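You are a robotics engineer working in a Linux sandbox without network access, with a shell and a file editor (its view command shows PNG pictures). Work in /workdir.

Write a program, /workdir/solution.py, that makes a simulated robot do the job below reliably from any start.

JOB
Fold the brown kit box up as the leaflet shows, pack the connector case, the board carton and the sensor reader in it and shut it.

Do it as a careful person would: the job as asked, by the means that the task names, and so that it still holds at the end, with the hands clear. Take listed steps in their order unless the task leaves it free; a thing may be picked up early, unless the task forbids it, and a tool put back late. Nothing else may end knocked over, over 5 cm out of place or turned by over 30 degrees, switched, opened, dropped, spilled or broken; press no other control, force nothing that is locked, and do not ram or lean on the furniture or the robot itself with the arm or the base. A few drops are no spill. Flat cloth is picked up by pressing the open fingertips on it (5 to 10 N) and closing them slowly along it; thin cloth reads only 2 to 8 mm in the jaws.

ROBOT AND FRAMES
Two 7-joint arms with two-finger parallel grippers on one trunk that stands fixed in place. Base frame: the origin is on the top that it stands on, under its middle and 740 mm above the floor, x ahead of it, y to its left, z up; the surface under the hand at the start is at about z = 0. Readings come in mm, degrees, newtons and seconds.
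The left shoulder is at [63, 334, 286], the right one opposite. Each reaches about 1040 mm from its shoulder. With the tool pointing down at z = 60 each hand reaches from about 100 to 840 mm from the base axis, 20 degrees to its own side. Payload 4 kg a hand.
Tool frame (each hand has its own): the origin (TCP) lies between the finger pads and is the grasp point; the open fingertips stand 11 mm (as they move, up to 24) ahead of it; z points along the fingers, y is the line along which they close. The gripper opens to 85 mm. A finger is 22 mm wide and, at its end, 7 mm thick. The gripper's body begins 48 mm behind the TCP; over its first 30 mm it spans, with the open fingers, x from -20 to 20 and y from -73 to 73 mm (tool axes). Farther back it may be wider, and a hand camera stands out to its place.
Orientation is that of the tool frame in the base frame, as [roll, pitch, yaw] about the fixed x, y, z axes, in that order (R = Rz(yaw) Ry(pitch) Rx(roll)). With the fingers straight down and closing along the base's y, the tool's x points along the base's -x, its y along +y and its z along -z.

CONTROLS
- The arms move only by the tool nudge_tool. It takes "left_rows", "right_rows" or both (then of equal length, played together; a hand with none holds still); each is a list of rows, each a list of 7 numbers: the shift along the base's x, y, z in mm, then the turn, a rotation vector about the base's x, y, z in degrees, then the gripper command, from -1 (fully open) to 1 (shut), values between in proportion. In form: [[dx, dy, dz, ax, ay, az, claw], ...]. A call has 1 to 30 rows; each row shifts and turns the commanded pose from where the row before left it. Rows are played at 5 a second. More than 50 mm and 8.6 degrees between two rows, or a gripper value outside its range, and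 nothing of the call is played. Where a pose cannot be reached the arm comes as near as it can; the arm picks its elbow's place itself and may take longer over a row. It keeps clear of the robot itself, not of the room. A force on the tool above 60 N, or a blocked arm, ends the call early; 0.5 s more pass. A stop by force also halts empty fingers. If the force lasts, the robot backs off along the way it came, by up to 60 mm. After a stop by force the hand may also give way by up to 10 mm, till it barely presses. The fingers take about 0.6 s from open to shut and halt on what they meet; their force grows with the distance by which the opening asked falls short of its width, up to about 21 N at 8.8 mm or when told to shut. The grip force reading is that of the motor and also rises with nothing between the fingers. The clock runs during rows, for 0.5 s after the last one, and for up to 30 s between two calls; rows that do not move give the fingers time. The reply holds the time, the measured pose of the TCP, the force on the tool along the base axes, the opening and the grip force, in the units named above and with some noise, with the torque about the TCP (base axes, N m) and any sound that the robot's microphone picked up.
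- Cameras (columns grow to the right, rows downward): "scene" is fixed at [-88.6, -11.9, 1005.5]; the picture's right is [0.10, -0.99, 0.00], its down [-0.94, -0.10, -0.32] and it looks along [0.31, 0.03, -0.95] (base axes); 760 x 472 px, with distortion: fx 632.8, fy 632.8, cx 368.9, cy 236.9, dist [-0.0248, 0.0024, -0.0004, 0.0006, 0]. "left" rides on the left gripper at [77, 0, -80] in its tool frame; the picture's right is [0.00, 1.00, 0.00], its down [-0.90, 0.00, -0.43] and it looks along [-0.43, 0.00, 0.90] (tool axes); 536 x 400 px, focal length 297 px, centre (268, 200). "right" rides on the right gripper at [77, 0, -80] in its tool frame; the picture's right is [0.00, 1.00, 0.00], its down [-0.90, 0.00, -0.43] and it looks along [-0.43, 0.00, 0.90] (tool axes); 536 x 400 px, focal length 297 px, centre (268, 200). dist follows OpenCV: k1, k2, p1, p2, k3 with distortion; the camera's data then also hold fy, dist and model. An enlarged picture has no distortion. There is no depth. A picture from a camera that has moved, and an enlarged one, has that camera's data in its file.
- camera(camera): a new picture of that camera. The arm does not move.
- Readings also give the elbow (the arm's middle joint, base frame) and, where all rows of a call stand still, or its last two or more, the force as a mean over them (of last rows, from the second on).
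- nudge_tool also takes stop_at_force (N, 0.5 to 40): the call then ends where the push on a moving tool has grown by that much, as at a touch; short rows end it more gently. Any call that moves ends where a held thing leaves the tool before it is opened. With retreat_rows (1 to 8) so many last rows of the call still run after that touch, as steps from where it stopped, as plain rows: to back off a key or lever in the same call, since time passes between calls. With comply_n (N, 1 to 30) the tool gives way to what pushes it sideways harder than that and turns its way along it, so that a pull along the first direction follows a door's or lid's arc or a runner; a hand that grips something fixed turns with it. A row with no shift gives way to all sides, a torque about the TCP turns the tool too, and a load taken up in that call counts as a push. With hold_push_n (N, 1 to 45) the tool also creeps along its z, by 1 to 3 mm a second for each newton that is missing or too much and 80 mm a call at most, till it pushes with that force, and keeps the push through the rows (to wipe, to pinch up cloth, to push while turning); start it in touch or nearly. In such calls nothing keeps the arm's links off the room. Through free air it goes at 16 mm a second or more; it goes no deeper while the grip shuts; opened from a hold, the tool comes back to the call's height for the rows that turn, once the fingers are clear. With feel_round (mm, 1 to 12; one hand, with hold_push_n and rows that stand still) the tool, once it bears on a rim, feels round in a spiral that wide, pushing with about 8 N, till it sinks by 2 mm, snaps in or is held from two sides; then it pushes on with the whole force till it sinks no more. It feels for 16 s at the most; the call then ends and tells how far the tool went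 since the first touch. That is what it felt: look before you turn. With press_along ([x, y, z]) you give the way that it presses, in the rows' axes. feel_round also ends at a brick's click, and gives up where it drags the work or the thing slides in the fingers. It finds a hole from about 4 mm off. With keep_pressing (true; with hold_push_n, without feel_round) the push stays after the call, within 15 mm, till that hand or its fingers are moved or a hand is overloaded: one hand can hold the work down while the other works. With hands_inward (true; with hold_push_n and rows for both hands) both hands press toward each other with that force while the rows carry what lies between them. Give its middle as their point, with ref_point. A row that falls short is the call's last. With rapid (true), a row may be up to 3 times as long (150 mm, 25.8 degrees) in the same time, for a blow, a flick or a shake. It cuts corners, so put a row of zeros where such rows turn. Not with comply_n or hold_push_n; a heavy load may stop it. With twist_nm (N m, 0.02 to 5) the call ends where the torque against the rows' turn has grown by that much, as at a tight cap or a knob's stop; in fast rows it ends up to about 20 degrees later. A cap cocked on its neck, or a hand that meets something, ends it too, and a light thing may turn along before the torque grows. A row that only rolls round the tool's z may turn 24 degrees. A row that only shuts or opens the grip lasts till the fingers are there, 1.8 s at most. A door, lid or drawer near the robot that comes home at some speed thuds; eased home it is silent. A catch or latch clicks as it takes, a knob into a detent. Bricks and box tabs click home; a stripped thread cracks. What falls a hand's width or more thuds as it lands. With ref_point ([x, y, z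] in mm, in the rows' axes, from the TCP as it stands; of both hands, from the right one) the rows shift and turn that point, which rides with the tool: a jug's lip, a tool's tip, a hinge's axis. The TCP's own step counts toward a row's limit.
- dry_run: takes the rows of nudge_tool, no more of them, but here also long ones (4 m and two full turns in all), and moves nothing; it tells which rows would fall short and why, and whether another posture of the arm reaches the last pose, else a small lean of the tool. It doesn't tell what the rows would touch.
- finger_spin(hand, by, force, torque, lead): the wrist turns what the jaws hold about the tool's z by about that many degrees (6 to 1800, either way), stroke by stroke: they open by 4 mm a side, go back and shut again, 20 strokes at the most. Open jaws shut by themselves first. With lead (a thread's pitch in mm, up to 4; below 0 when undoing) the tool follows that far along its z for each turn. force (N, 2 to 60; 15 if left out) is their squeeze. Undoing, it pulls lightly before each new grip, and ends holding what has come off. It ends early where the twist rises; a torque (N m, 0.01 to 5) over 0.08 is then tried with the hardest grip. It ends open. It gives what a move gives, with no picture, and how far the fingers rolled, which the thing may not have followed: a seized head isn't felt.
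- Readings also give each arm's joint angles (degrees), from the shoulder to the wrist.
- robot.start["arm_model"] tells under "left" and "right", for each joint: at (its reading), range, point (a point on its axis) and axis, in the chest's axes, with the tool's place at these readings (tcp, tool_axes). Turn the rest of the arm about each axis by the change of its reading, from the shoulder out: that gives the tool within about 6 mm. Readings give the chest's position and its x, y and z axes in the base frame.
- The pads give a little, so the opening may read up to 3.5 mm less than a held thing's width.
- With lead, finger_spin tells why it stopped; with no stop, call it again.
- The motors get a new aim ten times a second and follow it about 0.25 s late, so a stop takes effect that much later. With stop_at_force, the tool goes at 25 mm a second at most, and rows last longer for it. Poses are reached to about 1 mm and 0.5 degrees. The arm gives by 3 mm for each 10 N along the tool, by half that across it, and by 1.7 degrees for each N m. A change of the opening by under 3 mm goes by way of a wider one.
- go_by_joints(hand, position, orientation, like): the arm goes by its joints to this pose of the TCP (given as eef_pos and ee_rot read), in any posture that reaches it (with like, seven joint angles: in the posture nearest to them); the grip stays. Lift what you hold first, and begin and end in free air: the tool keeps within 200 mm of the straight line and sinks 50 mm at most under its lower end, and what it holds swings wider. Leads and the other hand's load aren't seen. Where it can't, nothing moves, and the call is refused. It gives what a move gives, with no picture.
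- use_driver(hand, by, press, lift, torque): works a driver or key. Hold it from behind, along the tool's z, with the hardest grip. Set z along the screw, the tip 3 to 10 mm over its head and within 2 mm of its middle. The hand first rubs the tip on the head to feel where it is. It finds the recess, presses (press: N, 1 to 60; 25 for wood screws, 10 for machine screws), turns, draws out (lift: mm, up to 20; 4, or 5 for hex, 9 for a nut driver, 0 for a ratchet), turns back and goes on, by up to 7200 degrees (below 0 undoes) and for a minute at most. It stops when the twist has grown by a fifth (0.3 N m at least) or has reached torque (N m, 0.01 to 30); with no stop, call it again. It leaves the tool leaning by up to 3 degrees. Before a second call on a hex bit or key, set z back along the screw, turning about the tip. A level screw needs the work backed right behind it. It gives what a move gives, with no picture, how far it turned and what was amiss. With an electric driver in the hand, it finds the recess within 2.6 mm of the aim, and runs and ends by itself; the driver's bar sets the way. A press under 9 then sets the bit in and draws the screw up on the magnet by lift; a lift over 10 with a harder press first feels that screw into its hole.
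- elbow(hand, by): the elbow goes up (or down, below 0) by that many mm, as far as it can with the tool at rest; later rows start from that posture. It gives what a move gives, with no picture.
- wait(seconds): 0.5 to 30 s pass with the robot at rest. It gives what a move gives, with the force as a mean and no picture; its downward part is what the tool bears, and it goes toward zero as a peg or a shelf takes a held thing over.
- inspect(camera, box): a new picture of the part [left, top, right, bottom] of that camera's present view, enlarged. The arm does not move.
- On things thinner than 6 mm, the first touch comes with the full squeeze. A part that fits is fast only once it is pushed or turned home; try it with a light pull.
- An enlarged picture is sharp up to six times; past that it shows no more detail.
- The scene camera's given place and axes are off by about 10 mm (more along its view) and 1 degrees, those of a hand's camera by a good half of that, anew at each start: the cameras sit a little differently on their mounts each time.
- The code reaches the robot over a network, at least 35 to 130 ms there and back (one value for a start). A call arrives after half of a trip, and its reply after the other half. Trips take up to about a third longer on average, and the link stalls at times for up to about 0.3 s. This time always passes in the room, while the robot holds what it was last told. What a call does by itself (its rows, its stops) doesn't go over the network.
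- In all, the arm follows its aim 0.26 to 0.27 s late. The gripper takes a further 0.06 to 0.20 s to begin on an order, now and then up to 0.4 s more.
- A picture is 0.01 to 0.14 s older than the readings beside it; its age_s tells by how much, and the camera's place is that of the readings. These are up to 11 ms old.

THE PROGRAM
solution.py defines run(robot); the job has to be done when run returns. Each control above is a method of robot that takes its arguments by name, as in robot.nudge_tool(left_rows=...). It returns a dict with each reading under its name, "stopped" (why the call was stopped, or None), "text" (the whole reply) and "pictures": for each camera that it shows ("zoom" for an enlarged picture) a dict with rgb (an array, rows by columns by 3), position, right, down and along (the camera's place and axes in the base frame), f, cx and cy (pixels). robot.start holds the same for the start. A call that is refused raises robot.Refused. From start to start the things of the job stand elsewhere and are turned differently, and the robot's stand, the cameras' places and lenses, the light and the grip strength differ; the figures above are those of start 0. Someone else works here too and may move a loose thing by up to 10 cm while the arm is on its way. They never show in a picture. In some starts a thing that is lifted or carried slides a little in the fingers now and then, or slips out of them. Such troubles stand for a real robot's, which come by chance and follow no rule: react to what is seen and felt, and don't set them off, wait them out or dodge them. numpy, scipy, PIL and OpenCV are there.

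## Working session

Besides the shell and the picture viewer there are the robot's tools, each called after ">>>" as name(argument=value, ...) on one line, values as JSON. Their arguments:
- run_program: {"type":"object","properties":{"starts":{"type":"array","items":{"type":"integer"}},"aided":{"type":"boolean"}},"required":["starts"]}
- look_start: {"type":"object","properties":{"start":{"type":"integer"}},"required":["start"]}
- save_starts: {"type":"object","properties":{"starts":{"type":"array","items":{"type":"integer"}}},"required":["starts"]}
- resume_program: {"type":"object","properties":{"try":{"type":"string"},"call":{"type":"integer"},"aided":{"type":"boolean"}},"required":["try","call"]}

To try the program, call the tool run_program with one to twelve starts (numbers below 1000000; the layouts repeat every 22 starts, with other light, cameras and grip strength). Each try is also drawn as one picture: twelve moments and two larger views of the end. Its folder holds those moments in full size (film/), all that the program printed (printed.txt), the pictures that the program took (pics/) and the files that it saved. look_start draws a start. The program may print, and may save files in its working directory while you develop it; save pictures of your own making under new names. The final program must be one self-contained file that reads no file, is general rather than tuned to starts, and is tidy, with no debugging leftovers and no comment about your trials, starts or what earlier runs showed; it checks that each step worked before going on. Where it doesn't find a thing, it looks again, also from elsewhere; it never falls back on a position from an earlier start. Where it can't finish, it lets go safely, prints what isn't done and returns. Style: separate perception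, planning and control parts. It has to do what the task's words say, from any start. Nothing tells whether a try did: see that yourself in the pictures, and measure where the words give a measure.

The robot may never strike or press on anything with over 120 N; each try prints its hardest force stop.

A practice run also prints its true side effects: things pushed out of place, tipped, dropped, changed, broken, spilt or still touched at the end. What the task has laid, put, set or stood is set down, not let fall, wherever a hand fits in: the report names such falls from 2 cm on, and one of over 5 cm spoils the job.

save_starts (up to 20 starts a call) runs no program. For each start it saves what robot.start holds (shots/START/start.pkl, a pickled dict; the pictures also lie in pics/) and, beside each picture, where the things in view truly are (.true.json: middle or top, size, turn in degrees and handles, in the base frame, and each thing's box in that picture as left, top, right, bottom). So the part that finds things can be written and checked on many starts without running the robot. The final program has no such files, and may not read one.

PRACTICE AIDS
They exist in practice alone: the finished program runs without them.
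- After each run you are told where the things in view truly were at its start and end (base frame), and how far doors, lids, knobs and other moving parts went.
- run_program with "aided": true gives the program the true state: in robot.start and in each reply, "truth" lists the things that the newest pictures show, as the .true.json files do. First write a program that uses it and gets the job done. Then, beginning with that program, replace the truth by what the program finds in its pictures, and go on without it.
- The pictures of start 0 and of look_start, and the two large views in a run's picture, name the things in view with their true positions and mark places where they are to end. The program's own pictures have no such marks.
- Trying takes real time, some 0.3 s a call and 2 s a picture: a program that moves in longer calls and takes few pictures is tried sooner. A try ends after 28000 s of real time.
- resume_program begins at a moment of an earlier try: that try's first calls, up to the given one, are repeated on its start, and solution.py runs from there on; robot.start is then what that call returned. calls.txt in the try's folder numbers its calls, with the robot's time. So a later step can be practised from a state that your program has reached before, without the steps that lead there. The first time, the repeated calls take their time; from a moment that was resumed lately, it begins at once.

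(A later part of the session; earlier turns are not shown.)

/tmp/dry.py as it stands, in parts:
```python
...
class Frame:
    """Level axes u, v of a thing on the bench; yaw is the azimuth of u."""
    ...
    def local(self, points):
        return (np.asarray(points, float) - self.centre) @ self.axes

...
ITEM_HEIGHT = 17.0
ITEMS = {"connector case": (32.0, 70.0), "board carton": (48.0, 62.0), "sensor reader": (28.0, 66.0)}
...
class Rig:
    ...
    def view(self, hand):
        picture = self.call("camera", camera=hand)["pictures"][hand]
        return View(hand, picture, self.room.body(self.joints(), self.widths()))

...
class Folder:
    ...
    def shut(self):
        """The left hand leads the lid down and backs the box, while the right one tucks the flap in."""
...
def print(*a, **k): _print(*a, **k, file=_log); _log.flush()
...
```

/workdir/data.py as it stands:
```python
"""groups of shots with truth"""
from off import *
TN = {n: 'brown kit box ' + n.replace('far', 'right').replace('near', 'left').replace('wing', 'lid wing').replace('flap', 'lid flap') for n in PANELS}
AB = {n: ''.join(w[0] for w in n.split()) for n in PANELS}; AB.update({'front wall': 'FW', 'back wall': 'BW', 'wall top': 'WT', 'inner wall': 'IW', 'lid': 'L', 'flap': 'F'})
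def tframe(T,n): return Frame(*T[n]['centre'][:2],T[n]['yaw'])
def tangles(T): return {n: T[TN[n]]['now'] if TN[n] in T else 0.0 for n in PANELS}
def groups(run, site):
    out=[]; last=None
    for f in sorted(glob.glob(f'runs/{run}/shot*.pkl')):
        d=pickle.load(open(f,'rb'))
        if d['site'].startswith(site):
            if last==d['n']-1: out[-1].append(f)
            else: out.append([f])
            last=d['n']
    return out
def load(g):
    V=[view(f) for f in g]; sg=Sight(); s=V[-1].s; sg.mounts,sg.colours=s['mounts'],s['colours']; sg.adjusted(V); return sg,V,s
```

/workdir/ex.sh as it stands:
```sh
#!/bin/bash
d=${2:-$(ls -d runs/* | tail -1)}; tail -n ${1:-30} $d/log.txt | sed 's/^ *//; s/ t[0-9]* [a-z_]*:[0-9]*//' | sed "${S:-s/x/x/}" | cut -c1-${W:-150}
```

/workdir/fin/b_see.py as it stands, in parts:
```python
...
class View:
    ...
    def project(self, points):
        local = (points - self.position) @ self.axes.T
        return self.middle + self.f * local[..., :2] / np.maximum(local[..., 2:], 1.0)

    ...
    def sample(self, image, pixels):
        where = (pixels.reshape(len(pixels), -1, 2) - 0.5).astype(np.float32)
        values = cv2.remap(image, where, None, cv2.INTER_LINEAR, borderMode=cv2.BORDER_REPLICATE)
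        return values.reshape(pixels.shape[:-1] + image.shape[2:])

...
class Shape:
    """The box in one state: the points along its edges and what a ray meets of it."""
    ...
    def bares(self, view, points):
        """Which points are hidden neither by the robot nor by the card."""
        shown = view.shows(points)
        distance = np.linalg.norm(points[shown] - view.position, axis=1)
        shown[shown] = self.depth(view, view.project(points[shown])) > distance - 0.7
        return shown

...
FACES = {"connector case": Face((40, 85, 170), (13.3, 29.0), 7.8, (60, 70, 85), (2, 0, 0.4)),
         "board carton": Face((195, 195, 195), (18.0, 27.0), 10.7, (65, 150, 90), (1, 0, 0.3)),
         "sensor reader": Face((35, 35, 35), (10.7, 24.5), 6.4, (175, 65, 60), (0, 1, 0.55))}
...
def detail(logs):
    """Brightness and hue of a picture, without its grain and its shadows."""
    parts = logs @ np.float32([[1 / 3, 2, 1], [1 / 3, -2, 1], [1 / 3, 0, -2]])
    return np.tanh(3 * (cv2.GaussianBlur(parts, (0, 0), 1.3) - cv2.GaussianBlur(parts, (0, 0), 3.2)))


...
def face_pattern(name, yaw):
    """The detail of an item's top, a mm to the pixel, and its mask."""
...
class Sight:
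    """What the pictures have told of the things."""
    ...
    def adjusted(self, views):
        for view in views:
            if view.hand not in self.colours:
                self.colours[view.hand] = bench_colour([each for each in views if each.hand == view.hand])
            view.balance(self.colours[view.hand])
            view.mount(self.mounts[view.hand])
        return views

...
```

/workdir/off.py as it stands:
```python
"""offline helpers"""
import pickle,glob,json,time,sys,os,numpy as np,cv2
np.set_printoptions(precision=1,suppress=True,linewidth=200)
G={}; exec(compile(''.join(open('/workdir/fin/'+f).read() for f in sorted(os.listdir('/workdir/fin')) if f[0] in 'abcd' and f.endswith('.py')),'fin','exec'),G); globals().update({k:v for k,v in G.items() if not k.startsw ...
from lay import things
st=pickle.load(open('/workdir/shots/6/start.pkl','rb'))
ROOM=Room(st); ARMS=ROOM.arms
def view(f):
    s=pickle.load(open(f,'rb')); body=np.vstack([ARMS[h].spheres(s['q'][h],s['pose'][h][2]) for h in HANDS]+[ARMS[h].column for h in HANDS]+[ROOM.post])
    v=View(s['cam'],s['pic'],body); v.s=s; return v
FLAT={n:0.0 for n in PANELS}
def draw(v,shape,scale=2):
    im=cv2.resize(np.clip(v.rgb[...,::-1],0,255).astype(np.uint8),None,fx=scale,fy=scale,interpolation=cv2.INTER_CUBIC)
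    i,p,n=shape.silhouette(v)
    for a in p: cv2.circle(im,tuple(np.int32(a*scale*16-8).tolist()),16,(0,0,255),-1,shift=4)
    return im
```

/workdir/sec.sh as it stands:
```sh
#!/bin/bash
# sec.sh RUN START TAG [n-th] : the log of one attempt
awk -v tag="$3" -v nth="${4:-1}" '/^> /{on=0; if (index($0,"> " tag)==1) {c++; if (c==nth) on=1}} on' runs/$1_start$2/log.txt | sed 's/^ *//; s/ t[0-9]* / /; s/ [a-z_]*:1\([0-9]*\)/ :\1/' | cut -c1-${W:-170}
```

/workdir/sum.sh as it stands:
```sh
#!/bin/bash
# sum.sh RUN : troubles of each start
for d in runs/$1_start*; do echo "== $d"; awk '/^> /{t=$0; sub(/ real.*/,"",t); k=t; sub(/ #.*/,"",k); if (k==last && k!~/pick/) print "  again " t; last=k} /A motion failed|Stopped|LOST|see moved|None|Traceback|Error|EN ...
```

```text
start 15: the program ran to its end; ended at 1017 s after 455 calls; force stops 0; side effects: none; picture: runs/073_start15/film.png
truly, at the start (base frame, mm): brown kit box middle [168.0, -56.0, 2.0], turned -78.0 degrees; connector case middle [160.0, 123.0, 9.0], turned 104.0 degrees; brown kit box inside top [169.0, -55.0, 3.0], turned -78.0 degrees; board carton middle [306.0, 220.0, 9.0], turned 128.0 degrees; sensor reader middle [304.0, -218.0, 9.0], turned 88.0 degrees; brown kit box right lid wing middle [332.0, -110.0, 2.0], turned to 0.0 degrees (shut 90.0, open 0.0); brown kit box right back ear middle [261.0, -134.0, 2.0], turned to 0.0 degrees (shut 90.0, open 0.0); box leaflet middle [492.0, -4.0, 133.0], turned -84.0 degrees; brown kit box lid middle [312.0, -26.0, 2.0], turned to 0.0 degrees (shut 90.0, open 0.0); brown kit box right side middle [187.0, -150.0, 2.0], turned to -0.0 degrees (shut 90.0, open 0.0); brown kit box back wall middle [242.0, -40.0, 2.0], turned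 to 0.0 degrees (shut 90.0, open 0.0); brown kit box lid flap middle [377.0, -13.0, 2.0], turned to -0.0 degrees (shut 90.0, open 0.0); brown kit box right front ear middle [111.0, -165.0, 2.0], turned to -0.0 degrees (shut 90.0, open 0.0); brown kit box left lid wing middle [297.0, 59.0, 2.0], turned to 0.0 degrees (shut 90.0, open 0.0); brown kit box left back ear middle [222.0, 53.0, 2.0], turned to 0.0 degrees (shut 90.0, open 0.0); brown kit box front wall middle [93.0, -71.0, 2.0], turned to -0.0 degrees (shut 90.0, open 0.0)
truly, at the end (base frame, mm): brown kit box middle [239.0, -50.0, 2.0], turned -1.0 degrees; brown kit box inside top [239.0, -48.0, 3.0], turned -1.0 degrees; brown kit box wall top middle [239.0, -104.0, 41.0], turned to 81.4 degrees (shut 90.0, open 0.0); brown kit box lid flap middle [239.0, -95.0, 30.0], turned to 87.6 degrees (shut 90.0, open 0.0); brown kit box front wall middle [239.0, -107.0, 21.0], turned to 89.3 degrees (shut 90.0, open 0.0); brown kit box back wall middle [240.0, 8.0, 21.0], turned to 86.5 degrees (shut 90.0, open 0.0); brown kit box inner wall middle [239.0, -100.0, 22.0], turned to 97.4 degrees (shut 90.0, open 0.0); brown kit box lid middle [240.0, -43.0, 43.0], turned to 91.0 degrees (shut 90.0, open 0.0); brown kit box right front ear middle [291.0, -104.0, 21.0], turned to 89.5 degrees (shut 90.0, open 0.0); brown kit box right back ear middle [295.0, 2.0, 21.0], turned to 89.2 degrees (shut 90.0, open 0.0); brown kit box left lid wing middle [167.0, -45.0, 29.0], turned to 86.8 degrees (shut 90.0, open 0.0); brown kit box right lid wing middle [312.0, -47.0, 29.0], turned to 87.0 degrees (shut 90.0, open 0.0); brown kit box right side middle [316.0, -51.0, 21.0], turned to 89.4 degrees (shut 90.0, open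 0.0); brown kit box left side middle [162.0, -49.0, 21.0], turned to 88.6 degrees (shut 90.0, open 0.0); box leaflet middle [492.0, -4.0, 133.0], turned -84.0 degrees
truly, parts that move: brown kit box right lid wing turns from 90 (shut) to 0 (open) degrees: 0 at the start, 0 to 163.5 on the way, 87 at the end; brown kit box right back ear turns from 90 (shut) to 0 (open) degrees: 0 at the start, -77.5 to 157.6 on the way, 89.2 at the end; brown kit box lid turns from 90 (shut) to 0 (open) degrees: 0 at the start, -0.2 to 91.1 on the way, 91 at the end; brown kit box right side turns from 90 (shut) to 0 (open) degrees: -0 at the start, -0 to 160.5 on the way, 89.4 at the end; brown kit box back wall turns from 90 (shut) to 0 (open) degrees: 0 at the start, -0.4 to 90.7 on the way, 86.5 at the end; brown kit box lid flap turns from 90 (shut) to 0 (open) degrees: -0 at the start, -0.1 to 116.1 on the way, 87.6 at the end; brown kit box right front ear turns from 90 (shut) to 0 (open) degrees: -0 at the start, -72.9 to 163.3 on the way, 89.5 at the end; brown kit box left lid wing turns from 90 (shut) to 0 (open) degrees: 0 at the start, 0 to 162.9 on the way, 86.8 at the end

start 18: the program ran to its end; ended at 1062 s after 470 calls; force stops 0; side effects: none; picture: runs/073_start18/film.png
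truly, at the start (base frame, mm): brown kit box middle [146.0, 130.0, 2.0], turned -116.0 degrees; connector case middle [254.0, 303.0, 9.0], turned 160.0 degrees; brown kit box inside top [147.0, 129.0, 3.0], turned -116.0 degrees; board carton middle [348.0, 370.0, 9.0], turned 163.0 degrees; sensor reader middle [286.0, -95.0, 9.0], turned 136.0 degrees; box leaflet middle [483.0, 94.0, 133.0], turned -80.0 degrees; brown kit box lid flap middle [338.0, 37.0, 2.0], turned to 0.0 degrees (shut 90.0, open 0.0); brown kit box lid middle [278.0, 66.0, 2.0], turned to -0.0 degrees (shut 90.0, open 0.0); brown kit box right lid wing middle [243.0, -12.0, 2.0], turned to 0.0 degrees (shut 90.0, open 0.0); brown kit box left lid wing middle [318.0, 143.0, 2.0], turned to 0.0 degrees (shut 90.0, open 0.0); brown kit box back wall middle [214.0, 97.0, 2.0], turned to -0.0 degrees (shut 90.0, open 0.0); brown kit box right back ear middle [172.0, 11.0, 2.0], turned to 0.0 degrees (shut 90.0, open 0.0); brown kit box left back ear middle [255.0, 184.0, 2.0], turned to 0.0 degrees (shut 90.0, open 0.0); brown kit box right side middle [104.0, 43.0, 2.0], turned to 0.0 degrees (shut 90.0, open 0.0); brown kit box left side middle [187.0, 217.0, 2.0], turned to 0.0 degrees (shut 90.0, open 0.0); brown kit box front wall middle [77.0, 163.0, 2.0], turned to -0.0 degrees (shut 90.0, open 0.0)
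truly, at the end (base frame, mm): brown kit box inside top [235.0, -49.0, 3.0], turned -3.0 degrees; brown kit box wall top middle [233.0, -105.0, 41.0], turned to 82.6 degrees (shut 90.0, open 0.0); brown kit box lid flap middle [233.0, -96.0, 30.0], turned to 87.6 degrees (shut 90.0, open 0.0); brown kit box front wall middle [233.0, -108.0, 21.0], turned to 89.2 degrees (shut 90.0, open 0.0); brown kit box back wall middle [238.0, 7.0, 21.0], turned to 86.4 degrees (shut 90.0, open 0.0); brown kit box inner wall middle [233.0, -101.0, 22.0], turned to 96.3 degrees (shut 90.0, open 0.0); brown kit box lid middle [236.0, -44.0, 43.0], turned to 90.9 degrees (shut 90.0, open 0.0); brown kit box right front ear middle [285.0, -107.0, 21.0], turned to 89.5 degrees (shut 90.0, open 0.0); brown kit box right back ear middle [293.0, 0.0, 21.0], turned to 89.2 degrees (shut 90.0, open 0.0); brown kit box left lid wing middle [163.0, -43.0, 29.0], turned to 87.8 degrees (shut 90.0, open 0.0); brown kit box right lid wing middle [308.0, -50.0, 29.0], turned to 86.9 degrees (shut 90.0, open 0.0); brown kit box right side middle [312.0, -55.0, 21.0], turned to 89.0 degrees (shut 90.0, open 0.0); brown kit box left side middle [158.0, -47.0, 21.0], turned to 88.6 degrees (shut 90.0, open 0.0); box leaflet middle [487.0, 93.0, 133.0], turned -80.0 degrees
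truly, parts that move: brown kit box lid flap turns from 90 (shut) to 0 (open) degrees: 0 at the start, -0.1 to 108 on the way, 87.6 at the end; brown kit box lid turns from 90 (shut) to 0 (open) degrees: -0 at the start, -0 to 91 on the way, 90.9 at the end; brown kit box right lid wing turns from 90 (shut) to 0 (open) degrees: 0 at the start, 0 to 163.1 on the way, 86.9 at the end; brown kit box left lid wing turns from 90 (shut) to 0 (open) degrees: 0 at the start, -0.1 to 164.7 on the way, 87.8 at the end; brown kit box back wall turns from 90 (shut) to 0 (open) degrees: -0 at the start, -0.3 to 90.7 on the way, 86.4 at the end; brown kit box right back ear turns from 90 (shut) to 0 (open) degrees: 0 at the start, -77.7 to 155.8 on the way, 89.2 at the end; brown kit box left back ear turns from 90 (shut) to 0 (open) degrees: 0 at the start, -78.9 to 154.4 on the way, 89.1 at the end; brown kit box right side turns from 90 (shut) to 0 (open) degrees: 0 at the start, 0 to 160.6 on the way, 89 at the end

start 19: the program ran to its end; ended at 1013 s after 459 calls; force stops 0; side effects: none; picture: runs/073_start19/film.png
truly, at the start (base frame, mm): brown kit box middle [140.0, -18.0, 2.0], turned -93.0 degrees; connector case middle [161.0, 313.0, 9.0], turned 82.0 degrees; brown kit box inside top [142.0, -18.0, 3.0], turned -93.0 degrees; board carton middle [168.0, 188.0, 9.0], turned -129.0 degrees; sensor reader middle [245.0, -329.0, 9.0], turned 17.0 degrees; box leaflet middle [482.0, -37.0, 133.0], turned -98.0 degrees; brown kit box lid flap middle [354.0, -29.0, 2.0], turned to 0.0 degrees (shut 90.0, open 0.0); brown kit box right lid wing middle [285.0, -112.0, 2.0], turned to 0.0 degrees (shut 90.0, open 0.0); brown kit box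 lid middle [287.0, -26.0, 2.0], turned to -0.0 degrees (shut 90.0, open 0.0); brown kit box right back ear middle [211.0, -118.0, 2.0], turned to 0.0 degrees (shut 90.0, open 0.0); brown kit box left lid wing middle [294.0, 60.0, 2.0], turned to 0.0 degrees (shut 90.0, open 0.0); brown kit box back wall middle [216.0, -22.0, 2.0], turned to -0.0 degrees (shut 90.0, open 0.0); brown kit box left back ear middle [220.0, 74.0, 2.0], turned to 0.0 degrees (shut 90.0, open 0.0); brown kit box right side middle [135.0, -114.0, 2.0], turned to 0.0 degrees (shut 90.0, open 0.0); brown kit box left side middle [145.0, 78.0, 2.0], turned to 0.0 degrees (shut 90.0, open 0.0)
truly, at the end (base frame, mm): brown kit box middle [240.0, -53.0, 2.0], turned -1.0 degrees; brown kit box inside top [240.0, -51.0, 3.0], turned -1.0 degrees; brown kit box wall top middle [239.0, -106.0, 41.0], turned to 82.4 degrees (shut 90.0, open 0.0); brown kit box lid flap middle [239.0, -98.0, 31.0], turned to 87.8 degrees (shut 90.0, open 0.0); brown kit box front wall middle [239.0, -110.0, 21.0], turned to 89.3 degrees (shut 90.0, open 0.0); brown kit box inner wall middle [239.0, -103.0, 22.0], turned to 96.5 degrees (shut 90.0, open 0.0); brown kit box back wall middle [242.0, 5.0, 21.0], turned to 86.4 degrees (shut 90.0, open 0.0); brown kit box lid middle [240.0, -45.0, 43.0], turned to 90.7 degrees (shut 90.0, open 0.0); brown kit box right front ear middle [291.0, -108.0, 21.0], turned to 89.5 degrees (shut 90.0, open 0.0); brown kit box right back ear middle [296.0, -1.0, 21.0], turned to 89.2 degrees (shut 90.0, open 0.0); brown kit box left lid wing middle [168.0, -47.0, 29.0], turned to 89.2 degrees (shut 90.0, open 0.0); brown kit box right lid wing middle [313.0, -50.0, 29.0], turned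 to 89.4 degrees (shut 90.0, open 0.0); brown kit box right side middle [317.0, -55.0, 21.0], turned to 89.9 degrees (shut 90.0, open 0.0); brown kit box left side middle [164.0, -51.0, 21.0], turned to 89.4 degrees (shut 90.0, open 0.0); box leaflet middle [482.0, -37.0, 133.0], turned -98.0 degrees
truly, parts that move: brown kit box lid flap turns from 90 (shut) to 0 (open) degrees: 0 at the start, -0.1 to 110.2 on the way, 87.8 at the end; brown kit box right lid wing turns from 90 (shut) to 0 (open) degrees: 0 at the start, -0.1 to 166.2 on the way, 89.4 at the end; brown kit box lid turns from 90 (shut) to 0 (open) degrees: -0 at the start, -0 to 90.7 on the way, 90.7 at the end; brown kit box right back ear turns from 90 (shut) to 0 (open) degrees: 0 at the start, -78.5 to 158.7 on the way, 89.2 at the end; brown kit box left lid wing turns from 90 (shut) to 0 (open) degrees: 0 at the start, 0 to 164.5 on the way, 89.2 at the end; brown kit box back wall turns from 90 (shut) to 0 (open) degrees: -0 at the start, -0.3 to 90.7 on the way, 86.4 at the end; brown kit box left back ear turns from 90 (shut) to 0 (open) degrees: 0 at the start, -78.7 to 157.2 on the way, 89.2 at the end; brown kit box right side turns from 90 (shut) to 0 (open) degrees: 0 at the start, 0 to 160.8 on the way, 89.9 at the end

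start 20: the program ran to its end; ended at 1199 s after 528 calls; force stops 0; side effects: none; picture: runs/073_start20/film.png
truly, at the start (base frame, mm): brown kit box middle [147.0, 22.0, 2.0], turned -103.0 degrees; connector case middle [313.0, 151.0, 9.0], turned 88.0 degrees; brown kit box inside top [149.0, 22.0, 3.0], turned -103.0 degrees; board carton middle [247.0, 246.0, 9.0], turned 127.0 degrees; sensor reader middle [178.0, -184.0, 9.0], turned 16.0 degrees; box leaflet middle [487.0, 43.0, 133.0], turned -91.0 degrees; brown kit box lid flap middle [356.0, -24.0, 2.0], turned to 0.0 degrees (shut 90.0, open 0.0); brown kit box lid middle [291.0, -10.0, 2.0], turned to -0.0 degrees (shut 90.0, open 0.0); brown kit box right lid wing middle [275.0, -94.0, 2.0], turned to 0.0 degrees (shut 90.0, open 0.0); brown kit box left lid wing middle [312.0, 73.0, 2.0], turned to 0.0 degrees (shut 90.0, open 0.0); brown kit box back wall middle [222.0, 6.0, 2.0], turned to -0.0 degrees (shut 90.0, open 0.0); brown kit box right back ear middle [200.0, -88.0, 2.0], turned to 0.0 degrees (shut 90.0, open 0.0); brown kit box left back ear middle [242.0, 99.0, 2.0], turned to 0.0 degrees (shut 90.0, open 0.0); brown kit box right side middle [126.0, -72.0, 2.0], turned to 0.0 degrees (shut 90.0, open 0.0); brown kit box left side middle [168.0, 116.0, 2.0], turned to 0.0 degrees (shut 90.0, open 0.0)
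truly, at the end (base frame, mm): brown kit box middle [245.0, -50.0, 2.0], turned -1.0 degrees; brown kit box inside top [245.0, -48.0, 3.0], turned -1.0 degrees; brown kit box wall top middle [244.0, -103.0, 41.0], turned to 81.1 degrees (shut 90.0, open 0.0); brown kit box lid flap middle [244.0, -95.0, 30.0], turned to 87.6 degrees (shut 90.0, open 0.0); brown kit box back wall middle [246.0, 8.0, 21.0], turned to 86.4 degrees (shut 90.0, open 0.0); brown kit box front wall middle [244.0, -107.0, 21.0], turned to 89.3 degrees (shut 90.0, open 0.0); brown kit box inner wall middle [244.0, -99.0, 22.0], turned to 97.8 degrees (shut 90.0, open 0.0); brown kit box lid middle [245.0, -42.0, 43.0], turned to 90.9 degrees (shut 90.0, open 0.0); brown kit box right front ear middle [296.0, -104.0, 22.0], turned to 89.5 degrees (shut 90.0, open 0.0); brown kit box right back ear middle [301.0, 3.0, 21.0], turned to 89.2 degrees (shut 90.0, open 0.0); brown kit box left lid wing middle [172.0, -44.0, 29.0], turned to 86.7 degrees (shut 90.0, open 0.0); brown kit box right lid wing middle [317.0, -47.0, 29.0], turned to 88.8 degrees (shut 90.0, open 0.0); brown kit box right side middle [322.0, -51.0, 21.0], turned to 88.6 degrees (shut 90.0, open 0.0); brown kit box left side middle [168.0, -48.0, 21.0], turned to 88.6 degrees (shut 90.0, open 0.0); box leaflet middle [488.0, 44.0, 133.0], turned -91.0 degrees
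truly, parts that move: brown kit box lid flap turns from 90 (shut) to 0 (open) degrees: 0 at the start, 0 to 108.3 on the way, 87.6 at the end; brown kit box lid turns from 90 (shut) to 0 (open) degrees: -0 at the start, -1 to 90.9 on the way, 90.9 at the end; brown kit box right lid wing turns from 90 (shut) to 0 (open) degrees: 0 at the start, 0 to 164.5 on the way, 88.8 at the end; brown kit box left lid wing turns from 90 (shut) to 0 (open) degrees: 0 at the start, 0 to 163.7 on the way, 86.7 at the end; brown kit box back wall turns from 90 (shut) to 0 (open) degrees: -0 at the start, -0.2 to 90.7 on the way, 86.4 at the end; brown kit box right back ear turns from 90 (shut) to 0 (open) degrees: 0 at the start, -76.7 to 155.9 on the way, 89.2 at the end; brown kit box left back ear turns from 90 (shut) to 0 (open) degrees: 0 at the start, -78.8 to 154.3 on the way, 89.1 at the end; brown kit box right side turns from 90 (shut) to 0 (open) degrees: 0 at the start, 0 to 160.4 on the way, 88.6 at the end

start 21: the program ran to its end; ended at 1180 s after 472 calls; force stops 0; side effects: none; picture: runs/073_start21/film.png
truly, at the start (base frame, mm): brown kit box middle [151.0, 26.0, 2.0], turned -108.0 degrees; connector case middle [208.0, 262.0, 9.0], turned -3.0 degrees; brown kit box inside top [153.0, 25.0, 3.0], turned -108.0 degrees; board carton middle [322.0, 240.0, 9.0], turned 1.0 degrees; sensor reader middle [128.0, -153.0, 9.0], turned 111.0 degrees; box leaflet middle [481.0, -58.0, 133.0], turned -90.0 degrees; brown kit box lid flap middle [355.0, -41.0, 2.0], turned to 0.0 degrees (shut 90.0, open 0.0); brown kit box lid middle [291.0, -20.0, 2.0], turned to -0.0 degrees (shut 90.0, open 0.0); brown kit box left lid wing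 middle [320.0, 61.0, 2.0], turned to 0.0 degrees (shut 90.0, open 0.0); brown kit box right lid wing middle [267.0, -102.0, 2.0], turned to 0.0 degrees (shut 90.0, open 0.0); brown kit box back wall middle [224.0, 2.0, 2.0], turned to -0.0 degrees (shut 90.0, open 0.0); brown kit box left back ear middle [253.0, 94.0, 2.0], turned to 0.0 degrees (shut 90.0, open 0.0); brown kit box right back ear middle [193.0, -89.0, 2.0], turned to 0.0 degrees (shut 90.0, open 0.0); brown kit box left side middle [181.0, 117.0, 2.0], turned to 0.0 degrees (shut 90.0, open 0.0); hub hood middle [245.0, 725.0, 40.0], turned -90.0 degrees; brown kit box right side middle [122.0, -66.0, 2.0], turned to 0.0 degrees (shut 90.0, open 0.0)
truly, at the end (base frame, mm): brown kit box middle [238.0, -49.0, 2.0], turned -1.0 degrees; brown kit box inside top [238.0, -48.0, 3.0], turned -1.0 degrees; brown kit box wall top middle [238.0, -103.0, 41.0], turned to 82.1 degrees (shut 90.0, open 0.0); brown kit box lid flap middle [238.0, -95.0, 29.0], turned to 87.2 degrees (shut 90.0, open 0.0); brown kit box front wall middle [238.0, -106.0, 21.0], turned to 89.3 degrees (shut 90.0, open 0.0); brown kit box back wall middle [239.0, 8.0, 21.0], turned to 86.5 degrees (shut 90.0, open 0.0); brown kit box inner wall middle [238.0, -99.0, 22.0], turned to 96.7 degrees (shut 90.0, open 0.0); brown kit box lid middle [238.0, -42.0, 42.0], turned to 91.6 degrees (shut 90.0, open 0.0); brown kit box right front ear middle [290.0, -103.0, 21.0], turned to 89.5 degrees (shut 90.0, open 0.0); brown kit box right back ear middle [293.0, 4.0, 21.0], turned to 89.2 degrees (shut 90.0, open 0.0); brown kit box left lid wing middle [166.0, -44.0, 28.0], turned to 87.9 degrees (shut 90.0, open 0.0); brown kit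 box right lid wing middle [311.0, -46.0, 28.0], turned to 87.1 degrees (shut 90.0, open 0.0); brown kit box right side middle [315.0, -50.0, 21.0], turned to 89.5 degrees (shut 90.0, open 0.0); brown kit box left side middle [161.0, -49.0, 21.0], turned to 88.7 degrees (shut 90.0, open 0.0); box leaflet middle [493.0, -51.0, 133.0], turned -92.0 degrees
truly, parts that move: brown kit box lid flap turns from 90 (shut) to 0 (open) degrees: 0 at the start, -0.1 to 108.3 on the way, 87.2 at the end; brown kit box lid turns from 90 (shut) to 0 (open) degrees: -0 at the start, -0.8 to 91.7 on the way, 91.6 at the end; brown kit box left lid wing turns from 90 (shut) to 0 (open) degrees: 0 at the start, 0 to 165 on the way, 87.9 at the end; brown kit box right lid wing turns from 90 (shut) to 0 (open) degrees: 0 at the start, 0 to 163.3 on the way, 87.1 at the end; brown kit box back wall turns from 90 (shut) to 0 (open) degrees: -0 at the start, -0.3 to 90.7 on the way, 86.5 at the end; brown kit box left back ear turns from 90 (shut) to 0 (open) degrees: 0 at the start, -77.6 to 153.3 on the way, 89.2 at the end; brown kit box right back ear turns from 90 (shut) to 0 (open) degrees: 0 at the start, -77.8 to 157.8 on the way, 89.2 at the end; brown kit box left side turns from 90 (shut) to 0 (open) degrees: 0 at the start, 0 to 160.5 on the way, 88.7 at the end

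start 1: the program ran to its end; ended at 1167 s after 514 calls; force stops 0; side effects: none; picture: runs/073_start1/film.png
truly, at the start (base frame, mm): brown kit box middle [78.0, 160.0, 2.0], turned -125.0 degrees; connector case middle [178.0, 377.0, 9.0], turned 160.0 degrees; brown kit box inside top [79.0, 159.0, 3.0], turned -125.0 degrees; board carton middle [300.0, 427.0, 9.0], turned -144.0 degrees; sensor reader middle [112.0, -118.0, 9.0], turned -5.0 degrees; box leaflet middle [488.0, 164.0, 133.0], turned -92.0 degrees; brown kit box lid flap middle [253.0, 36.0, 2.0], turned to 0.0 degrees (shut 90.0, open 0.0); brown kit box left lid wing middle [250.0, 144.0, 2.0], turned to 0.0 degrees (shut 90.0, open 0.0); brown kit box lid middle [198.0, 75.0, 2.0], turned to -0.0 degrees (shut 90.0, open 0.0); brown kit box right lid wing middle [151.0, 3.0, 2.0], turned to 0.0 degrees (shut 90.0, open 0.0); brown kit box left back ear middle [195.0, 194.0, 2.0], turned to 0.0 degrees (shut 90.0, open 0.0); brown kit box back wall middle [140.0, 116.0, 2.0], turned to -0.0 degrees (shut 90.0, open 0.0); hub hood middle [245.0, 825.0, 40.0], turned -90.0 degrees; brown kit box right back ear middle [85.0, 38.0, 2.0], turned to 0.0 degrees (shut 90.0, open 0.0); brown kit box left side middle [133.0, 238.0, 2.0], turned to 0.0 degrees (shut 90.0, open 0.0); brown kit box right side middle [23.0, 81.0, 2.0], turned to 0.0 degrees (shut 90.0, open 0.0)
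truly, at the end (base frame, mm): brown kit box middle [241.0, -49.0, 2.0], turned -1.0 degrees; brown kit box inside top [241.0, -47.0, 3.0], turned -1.0 degrees; brown kit box wall top middle [240.0, -102.0, 41.0], turned to 81.0 degrees (shut 90.0, open 0.0); brown kit box lid flap middle [241.0, -94.0, 30.0], turned to 88.8 degrees (shut 90.0, open 0.0); brown kit box back wall middle [242.0, 9.0, 21.0], turned to 87.3 degrees (shut 90.0, open 0.0); brown kit box front wall middle [240.0, -105.0, 21.0], turned to 89.3 degrees (shut 90.0, open 0.0); brown kit box inner wall middle [240.0, -98.0, 22.0], turned to 97.9 degrees (shut 90.0, open 0.0); brown kit box lid middle [241.0, -42.0, 43.0], turned to 90.0 degrees (shut 90.0, open 0.0); brown kit box right front ear middle [293.0, -103.0, 22.0], turned to 89.5 degrees (shut 90.0, open 0.0); brown kit box right back ear middle [296.0, 4.0, 21.0], turned to 89.2 degrees (shut 90.0, open 0.0); brown kit box left lid wing middle [168.0, -44.0, 29.0], turned to 86.7 degrees (shut 90.0, open 0.0); brown kit box right lid wing middle [313.0, -46.0, 29.0], turned to 88.8 degrees (shut 90.0, open 0.0); brown kit box left side middle [164.0, -48.0, 21.0], turned to 88.5 degrees (shut 90.0, open 0.0); brown kit box right side middle [318.0, -49.0, 21.0], turned to 88.5 degrees (shut 90.0, open 0.0); box leaflet middle [496.0, 171.0, 133.0], turned -91.0 degrees
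truly, parts that move: brown kit box lid flap turns from 90 (shut) to 0 (open) degrees: 0 at the start, -0.1 to 107.9 on the way, 88.8 at the end; brown kit box left lid wing turns from 90 (shut) to 0 (open) degrees: 0 at the start, 0 to 163 on the way, 86.7 at the end; brown kit box lid turns from 90 (shut) to 0 (open) degrees: -0 at the start, -0.4 to 90 on the way, 90 at the end; brown kit box right lid wing turns from 90 (shut) to 0 (open) degrees: 0 at the start, -0.1 to 166.1 on the way, 88.8 at the end; brown kit box left back ear turns from 90 (shut) to 0 (open) degrees: 0 at the start, -78.2 to 153.5 on the way, 89.2 at the end; brown kit box back wall turns from 90 (shut) to 0 (open) degrees: -0 at the start, -0.2 to 90.7 on the way, 87.3 at the end; brown kit box right back ear turns from 90 (shut) to 0 (open) degrees: 0 at the start, -75.2 to 158.1 on the way, 89.2 at the end; brown kit box left side turns from 90 (shut) to 0 (open) degrees: 0 at the start, 0 to 160.7 on the way, 88.5 at the end
```

```bash
cd /workdir; cp -r fin fin_ctx11
W=150 ./sum.sh 073 | grep -v END
```

```text
== runs/073_start1
  [> crease far wing] A motion failed: the edge slipped off the finger
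  again > crease far wing #308 t702
  [> pick_and_place connector case] A motion failed: stopped in row 8 (left hand): the held thing left the tool; the commanded pose is now the measure
== runs/073_start10
== runs/073_start11
  [> pick_and_place board carton] A motion failed: the board carton is not where it was
== runs/073_start12
== runs/073_start13
  [> pick_and_place connector case] A motion failed: the connector case is not where it was
  [> pick_and_place board carton] A motion failed: the board carton is not where it was
  [> pick_and_place board carton] A motion failed: the board carton is not where it was
  [> pick_and_place board carton] A motion failed: the board carton is not where it was
== runs/073_start14
== runs/073_start15
== runs/073_start18
  [> pick_and_place connector case] A motion failed: the connector case is not where it was
== runs/073_start19
== runs/073_start20
  [> pick_and_place board carton] A motion failed: the board carton is not where it was
  [> pick_and_place board carton] A motion failed: the board carton is not where it was
  [> pick_and_place board carton] A motion failed: stopped in row 11 (left hand): the held thing left the tool; the commanded pose is now the measured
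== runs/073_start21
  [> pick_and_place sensor reader] A motion failed: the sensor reader is not where it was
== runs/073_start8
```

```bash
cd /workdir; for s in 1 11 13 18 20 21; do echo "== $s"; grep -B4 -A0 "not where it was$" runs/073_start$s/log.txt | grep -v "^--\|A motion\|^> " | sed 's/^ *//; s/ t[0-9]* [a-z_]*:[0-9]*//' | grep -v " J *$" | cut -c1-110; done; python3 - <<'E'
import pickle,glob
for s in (1,18,20,21):
    last=None
    for f in sorted(glob.glob(f'runs/073_start{s}/shot*.pkl')):
        d=pickle.load(open(f,'rb')); t=d['truth'].get('box leaflet')
        if t and (t['centre'],t['yaw'])!=last: last=(t['centre'],t['yaw']); print(s,'seen at call',t['n'],d['tag'],last)
E
```

```text
== 1
== 11
#380 l F0 0 1 w64 z77.5 r F0 0 0 w85 z174.0 
#381 l F0 0 1 w64 z30.5 boar=(328 330 9 y-99)
see low boar 23.3/-1.0 0.41
== 13
#31 l F0 0 -1 w49 z76.1 r F0 -1 0 w85 z174.1 
#32 l F0 0 1 w49 z29.7 conn=(254 131 9 y101)
see low conn 45.1/55.0 0.22
#77 l F0 0 1 w64 z77.3 r F0 0 0 w85 z173.5 
#78 l F0 1 1 w64 z31.7 
see low boar 1.2/0.0 0.71
#99 l F0 0 0 w64 z77.7 r F0 -1 0 w85 z173.9 
#100 l F0 1 0 w64 z31.5 
see low boar 0.9/0.0 0.72
#121 l F0 0 0 w78 z78.7 r F-1 0 -1 w85 z174.2 
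#122 l F0 0 0 w78 z32.6 
see low boar 1.4/0.0 0.76
== 18
#17 l F-1 -1 -1 w48 z78.5 r F0 -1 0 w85 z173.7 
#18 l F0 0 0 w48 z32.8 conn=(320 280 9 y161)
see low conn 62.5/-89.0 0.35
== 20
#140 l F0 0 0 w64 z77.5 r F0 0 0 w85 z174.2 
#141 l F0 -1 0 w64 z31.6 
see low boar 0.7/0.0 0.68
#182 l F-1 0 -1 w64 z77.3 r F0 0 0 w85 z174.0 
#183 l F0 0 1 w64 z31.1 
see low boar 1.4/1.0 0.66
== 21
#43 l F0 0 0 w86 z198.5 r F1 0 0 w82 z81.4 
#44 r F0 0 0 w82 z33.8 sens=(80 -195 9 y108)
see low sens 45.9/83.0 0.25
1 seen at call 5  ([488.0, 164.0, 133.0], -92.0)
1 seen at call 67 slide ([496.0, 171.0, 133.0], -91.0)
18 seen at call 5  ([483.0, 94.0, 133.0], -80.0)
18 seen at call 392 pick_and_place connector case ([484.0, 94.0, 133.0], -80.0)
20 seen at call 5  ([487.0, 43.0, 133.0], -91.0)
20 seen at call 65 slide ([488.0, 44.0, 133.0], -91.0)
21 seen at call 5  ([481.0, -58.0, 133.0], -90.0)
21 seen at call 88 slide ([493.0, -51.0, 133.0], -92.0)
```

```bash
cd /workdir; for s in 13 20; do echo "== $s"; grep -n "see boar\|see low boar\|move \|^> slide\|boar=" runs/073_start$s/log.txt | sed 's/^ *//; s/ t[0-9]* [a-z_]*:[0-9]*//; s/ stopped.*//' | head -17 | cut -c1-130; done; for s in 1 21; do ./sec.sh 073 $s slide | grep -v " J *$" | head -14 | cut -c1-150; done
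```

```text
== 13
1:  #1 l F0 1 0 w85 z278.4 r F0 0 0 w85 z300.9 box=(138 -8 2 y-108) conn=(306 97 9 y104) boar=(308 235 9 y-98) sens=(199 -285 9 y-
13:  see boar 26.2/0.0 0.65
21:  move right 90 27 28.0 15 z10 n5 199 -283 > 245 -245
51:  see boar 26.2/0.0 0.64 0.64
59:  move right 90 14 28.0 80 z10 n4 246 -244 > 325 -245
73:  move left -90 4 32.0 0 z26 n4 230 148 > 322 355
86:  see low boar 1.2/0.0 0.71
101:  see boar 26.7/0.0 0.65
108:  see low boar 0.9/0.0 0.72
123:  see boar 26.2/0.0 0.63
130:  see low boar 1.4/0.0 0.76
145:  see boar 26.2/0.0 0.64
150:  see low boar 26.4/0.0 0.62
151:  move left 180 0 62.0 0 z10 n4 312 261 > 322 278
153:  #145 l F0 0 0 w62 z3.0 boar=(310 235 9 y-98)
154:  #146 l F0 0 -1 w62 z14.1 boar=(323 251 20 y-90)
155:  #147 l F0 0 0 w62 z3.0 boar=(323 251 9 y-90)
== 20
2:  #1 l F0 0 -1 w85 z285.6 r F0 1 0 w85 z279.5 box=(147 22 2 y-103) conn=(313 151 9 y88) boar=(247 246 9 y127) sens=(178 -184 9 y
14:  see boar 0.8/0.0 0.69
21:  see low boar 0.8/0.0 0.68
22:  move left -90 14 48.0 0 z10 n4 248 246 > 322 278
24:  #23 l F0 0 1 w48 z6.0 boar=(247 245 9 y127)
25:  #24 l F-1 -1 0 w48 z15.6 boar=(321 278 18 y90)
26:  #25 l F0 0 2 w48 z6.1 boar=(321 278 9 y90 t1)
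27:  #26 l F-1 0 1 w53 z6.8 boar=(321 278 9 y90)
29:  see boar 1.0/0.0 0.69 0.70
34:  move left -90 0 32.0 0 z26 n4 314 152 > 322 355
48:  move right 0 14 66.0 15 z10 n4 178 -184 > 325 -245
56:> slide #50 t126 real 315
74:  see boar 1.0/-1.0 0.59 0.57
100:  see boar 1.2/1.0 0.69 0.67
140:  see boar 26.5/0.0 0.66 0.66
147:  see low boar 0.7/0.0 0.68
162:  see boar 0.4/0.0 0.70
> slide #52 real 439
#55 :308 l F0 -1 0 w0 z55.4 r F-1 1 0 w0 z55.4 
see still n148 s0.99 d0.4
#58 :309 l F-1 0 -1 w0 z7.2 r F1 0 1 w0 z9.5 
see still n110 s0.96 d0.8
#61 :312 l F0 -1 0 w0 z1.3 r F0 1 1 w0 z0.1 
#62 :313 l F4 6 0 w0 z0.9 r F-5 -7 3 w0 z0.4 box=(78 159 2 y-125)
! slide :317 2 r-leaf | 0 lj4
#63 :317 l F-6 2 0 w0 z2.4 r F6 -3 0 w0 z1.0 box=(207 -29 2 y-24)
#64 :317 l F-7 0 -1 w0 z1.6 r F7 0 0 w0 z1.3 nw=1 box=(231 -30 2 y-1)
#65 :318 l F0 0 0 w0 z2.1 r F0 1 0 w0 z1.0 box=(232 -31 2 y0)
#66 :319 l F0 -1 -1 w0 z47.7 r F1 1 0 w0 z46.7 
#67 :675 l F0 0 -2 w0 z58.7 r F-1 -1 0 w0 z58.0 
#70 :675 l F1 0 -1 w0 z155.9 r F0 0 0 w0 z156.2 
> slide #74 real 616
#77 :308 l F1 0 0 w0 z54.8 r F0 0 1 w0 z55.9 
see still n150 s0.99 d0.6
#80 :309 l F-1 1 0 w0 z8.4 r F0 1 1 w0 z8.5 
see still n88 s0.92 d0.6
#83 :312 l F0 0 0 w0 z0.0 r F0 1 0 w0 z1.1 
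#84 :313 l F2 7 4 w0 z0.1 r F-2 -5 1 w0 z1.4 
! slide :317 -5 r-leaf | 0 lj4
#85 :317 l F-9 1 1 w0 z1.4 r F8 -1 -1 w0 z3.6 fw=1 ns=1 box=(231 -29 2 y-8 t1)
#86 :317 l F-8 -1 1 w0 z0.9 r F10 1 -1 w0 z2.7 box=(231 -30 2 y-1)
#87 :318 l F1 0 0 w0 z1.3 r F0 0 1 w0 z2.2 box=(231 -30 2 y0)
#88 :319 l F0 0 0 w0 z46.6 r F-1 0 0 w0 z47.8 
#89 :675 l F0 0 1 w0 z154.7 r F0 0 0 w0 z154.5 
see box 0.7/-0.2 n363 s0.97
```

```bash
cd /workdir; cat > t_alias.py <<'E'
"""collect rectified item pictures with truth"""
from data import *
import sys
out=[]
for run in sys.argv[2:]:
    for site in ('survey','look','pick_and_place'):
        gs=groups(run,site)
        if site=='survey':
            m=[]
            for g in gs:
                n=int(g[0][-7:-4])
                if m and n-int(m[-1][-1][-7:-4])<9 and len(m[-1])<6: m[-1]+=g
                else: m.append(list(g))
            gs=m
        for g in gs:
            V=[view(f) for f in g]; s=V[-1].s; T=s['truth']
            nxt=sorted(f for f in glob.glob(f'runs/{run}/shot*.pkl') if f>g[-1])
            s2=pickle.load(open(nxt[0],'rb')) if nxt and not s['colours'] else s
            if len(s2['colours'])<2: continue
            sg=Sight(); sg.mounts,sg.colours=s2['mounts'],s2['colours']; sg.adjusted(V)
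            sh=Shape(tframe(T,'brown kit box'),tangles(T))
            for name in ITEMS:
                if name not in T or T[name]['n']<int(g[0][-7:-4]): continue
                t=tframe(T,name); floor=T[name]['centre'][2]-8.7
                if floor>8: continue
                near=t.centre
                x,y=np.mgrid[-76:77,-76:77]; grid=np.dstack([near[0]+x,near[1]+y,np.full(x.shape,floor+ITEM_HEIGHT)])
                total,rgb,weight,coarse=np.zeros(grid.shape),np.zeros(grid.shape),np.full(x.shape,1e-9),grid[::4,::4]
                for v in V:
                    bare=np.float32(sh.bares(v,coarse.reshape(-1,3))).reshape(coarse.shape[:2])
                    share=cv2.resize(bare,x.shape)*(200/np.linalg.norm(near-v.position))**3
                    L=v.sample(v.logs,v.project(grid)); total+=share[...,None]*detail(L); rgb+=share[...,None]*L; weight+=share
                m=face_pattern(name,round(t.yaw))[1]; cover=((weight[36:117,36:117]>1e-3)*m).sum()/m.sum()
                if cover>0.3: out.append(dict(run=run,site=site,n=s['n'],name=name,yaw=t.yaw,cover=cover,seen=np.float16(total/weight[...,None]),logs=np.float16(rgb/weight[...,None]),vis=weight>1e-3))
pickle.dump(out,open(sys.argv[1],'wb')); print(len(out))
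E
export OMP_NUM_THREADS=1; R=($(cd runs; ls -d 058_* 073_*)); python3 t_alias.py /tmp/al1.pkl ${R[@]:0:10} & python3 t_alias.py /tmp/al2.pkl ${R[@]:10}; wait
python3 - <<'E'
import pickle,numpy as np,cv2
D=pickle.load(open('/tmp/al1.pkl','rb'))+pickle.load(open('/tmp/al2.pkl','rb'))
rows=[]
for name in ('board carton','connector case','sensor reader'):
    sel=[d for d in D if d['name']==name and d['run'] in('073_start13','073_start20','073_start8') and d['cover']>.95]; sel=sel[::max(1,len(sel)//8)][:8]
    ims=[]
    for d in sel:
        im=np.clip(np.exp(np.float32(d['logs'])),0,255).astype(np.uint8)[:,:,::-1]; M=cv2.getRotationMatrix2D((76,76),-d['yaw'],1.5); ims.append(cv2.warpAffine(im,M,(153,153)))
    rows.append(np.hstack(ims))
cv2.imwrite('v/a.png',np.vstack(rows))
E
```

```text
614
582
```

View /workdir/v/a.png

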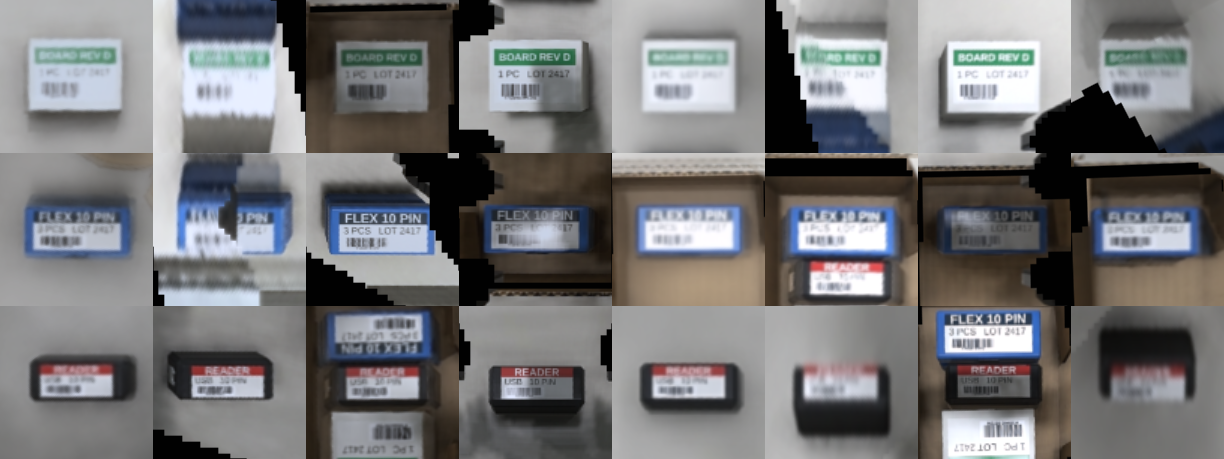

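```bash
cd /workdir; cat > t_alias2.py <<'E'
from off import *
import sys,functools
D=pickle.load(open('/tmp/al1.pkl','rb'))+pickle.load(open('/tmp/al2.pkl','rb'))
@functools.lru_cache(None)
def pat(name,yaw,grow,text,bc,bg):
    face,(width,length)=FACES[name],np.array(ITEMS[name])/2
    x,y=np.mgrid[-44:45,-44:45]
    u,v,_=np.moveaxis(Frame(0,0,yaw).local(np.dstack([x,y,0*x])),2,0)
    (a,b),logs=face.label,np.zeros((*x.shape,3))+np.log(np.add(face.body,130)/2 if not bg else np.add(face.body,(bg,)*3)/2)
    parts=[((-width,width,-length,length),face.body),((-a,a,-b,b),205),((-a,face.band-a,-b,b),face.band_colour),((.3*a,.73*a,-.82*b,.1*b),bc)]
    if text: parts.append(((-.15*a,.1*a,-.85*b,.8*b),text))
    for (l,r,lo,hi),c in parts:
        cover=np.clip(np.minimum.reduce([u-l,r-u,v-lo,hi-v])+.5,0,1)[...,None]; logs+=cover*(np.log(c)-logs)
    mask=np.float32((abs(u)<width+grow)&(abs(v)<length+grow))
    return detail(np.float32(logs))*mask[...,None],mask
def scores(d,grow,text,bc,bg,const,gain):
    seen=np.float32(d['seen'])*np.float32([gain,1,1]); out=[]
    for flip in (0,180):
        p,m=pat(d['name'],round(d['yaw']+flip)%360,grow,text,bc,bg); p=p*np.float32([gain,1,1])
        P=cv2.matchTemplate((seen**2).sum(2),m,cv2.TM_CCORR)+const
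        L=cv2.matchTemplate(seen,p,cv2.TM_CCORR)/np.sqrt(P*(p**2).sum())
        i,j=np.mgrid[-32:33,-32:33]; near=np.hypot(i,j)<6
        out.append((L[near].max(),L[~(np.hypot(i,j)<12)].max()))
    return max(o[0] for o in out),max(o[1] for o in out)
for var in eval(sys.argv[1]):
    s=''
    for name in ITEMS:
        if name[0]!='b' and len(sys.argv)<3: continue
        r=np.array([scores(d,*var) for d in D if d['name']==name and d['cover']>.7]); good=r.max(1)>np.median(r[:,0])*.75
        m=(r[:,0]-r[:,1])[good]
        s+=' | %s true %.2f %.2f margin %s'%(name[:4],*np.percentile(r[:,0],[10,50]),' '.join('%.2f'%x for x in np.percentile(m,[0,1,5,50])))
    print(var,s)
E
OMP_NUM_THREADS=1 python3 t_alias2.py "[(-1,0,120,0,20,1),(-1,0,120,0,200,1),(-1,170,120,0,20,1),(3,0,120,0,20,1),(3,170,120,0,20,1),(-1,170,120,0,20,2)]" & OMP_NUM_THREADS=1 python3 t_alias2.py "[(3,170,120,0,20,2),(3,170,120,70,20,1),(3,170,120,70,20,2),(-1,170,120,70,20,2),(-1,170,120,70,200,2),(-1,170,90,70,200,3)]"; wait
```

```text
(3, 170, 120, 0, 20, 2)  | boar true 0.56 0.66 margin -0.06 -0.05 0.03 0.13
(3, 170, 120, 70, 20, 1)  | boar true 0.50 0.67 margin -0.02 -0.01 0.03 0.10
(3, 170, 120, 70, 20, 2)  | boar true 0.60 0.72 margin -0.02 0.03 0.07 0.18
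(-1, 170, 120, 70, 20, 2)  | boar true 0.63 0.74 margin 0.01 0.04 0.06 0.17
(-1, 170, 120, 70, 200, 2)  | boar true 0.47 0.67 margin 0.02 0.04 0.07 0.16
(-1, 170, 90, 70, 200, 3)  | boar true 0.57 0.72 margin 0.06 0.07 0.13 0.21
(-1, 0, 120, 0, 20, 1)  | boar true 0.50 0.66 margin -0.03 -0.02 0.01 0.07
(-1, 0, 120, 0, 200, 1)  | boar true 0.27 0.53 margin -0.00 0.01 0.02 0.06
(-1, 170, 120, 0, 20, 1)  | boar true 0.50 0.66 margin -0.03 -0.02 0.01 0.08
(3, 0, 120, 0, 20, 1)  | boar true 0.48 0.62 margin -0.07 -0.06 -0.01 0.07
(3, 170, 120, 0, 20, 1)  | boar true 0.48 0.62 margin -0.07 -0.06 -0.01 0.06
(-1, 170, 120, 0, 20, 2)  | boar true 0.60 0.70 margin -0.02 -0.01 0.04 0.14
```

```bash
cd /workdir; cat >> t_alias2.py <<'E'
    if len(sys.argv)>2:
        s=''; grow,text,bc,bg,const,gain=var
        for name in ITEMS:
            r=[]
            for d in [d for d in D if d['name']!=name and d['cover']>.7][::4]:
                seen=np.float32(d['seen'])[22:-22,22:-22]*np.float32([gain,1,1]); best=0
                for flip in (0,180):
                    p,m=pat(name,round(d['yaw']+flip)%360,grow,text,bc,bg); p=p*np.float32([gain,1,1])
                    best=max(best,(cv2.matchTemplate(seen,p,cv2.TM_CCORR)/np.sqrt((cv2.matchTemplate((seen**2).sum(2),m,cv2.TM_CCORR)+const)*(p**2).sum())).max())
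                r.append(best)
            s+=' | %s on others %.2f %.2f'%(name[:4],*np.percentile(r,[50,100]))
        print('      ',s)
E
OMP_NUM_THREADS=1 python3 t_alias2.py "[(-1,0,120,0,20,1),(-1,170,90,70,80,2),(-1,170,90,40,40,1.5)]" all >/tmp/a.txt & OMP_NUM_THREADS=1 python3 t_alias2.py "[(-1,170,90,70,200,3),(-1,170,90,70,40,1.5),(-1,170,70,70,80,2)]" all; wait; cat /tmp/a.txt
```

```text
(-1, 170, 90, 70, 200, 3)  | conn true 0.47 0.61 margin 0.01 0.04 0.08 0.23 | boar true 0.57 0.72 margin 0.06 0.07 0.13 0.21 | sens true 0.64 0.73 margin 0.21 0.23 0.26 0.37
        | conn on others 0.30 0.48 | boar on others 0.31 0.52 | sens on others 0.35 0.48
(-1, 170, 90, 70, 40, 1.5)  | conn true 0.49 0.67 margin 0.07 0.10 0.14 0.32 | boar true 0.56 0.71 margin 0.03 0.05 0.09 0.17 | sens true 0.61 0.70 margin 0.17 0.23 0.25 0.35
        | conn on others 0.22 0.35 | boar on others 0.23 0.39 | sens on others 0.28 0.40
(-1, 170, 70, 70, 80, 2)  | conn true 0.48 0.63 margin 0.07 0.09 0.12 0.29 | boar true 0.56 0.70 margin 0.06 0.07 0.12 0.21 | sens true 0.62 0.71 margin 0.23 0.24 0.26 0.36
        | conn on others 0.25 0.40 | boar on others 0.27 0.45 | sens on others 0.30 0.41
(-1, 0, 120, 0, 20, 1)  | conn true 0.52 0.71 margin 0.11 0.12 0.16 0.35 | boar true 0.50 0.66 margin -0.03 -0.02 0.01 0.07 | sens true 0.59 0.68 margin 0.07 0.13 0.17 0.25
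        | conn on others 0.19 0.29 | boar on others 0.19 0.32 | sens on others 0.26 0.42
(-1, 170, 90, 70, 80, 2)  | conn true 0.48 0.64 margin 0.07 0.09 0.12 0.29 | boar true 0.56 0.71 margin 0.05 0.06 0.11 0.19 | sens true 0.62 0.72 margin 0.22 0.24 0.26 0.37
        | conn on others 0.25 0.41 | boar on others 0.27 0.46 | sens on others 0.30 0.43
(-1, 170, 90, 40, 40, 1.5)  | conn true 0.48 0.64 margin 0.07 0.10 0.15 0.31 | boar true 0.57 0.72 margin 0.04 0.06 0.09 0.18 | sens true 0.59 0.68 margin 0.19 0.21 0.23 0.34
        | conn on others 0.23 0.36 | boar on others 0.24 0.39 | sens on others 0.29 0.39
```

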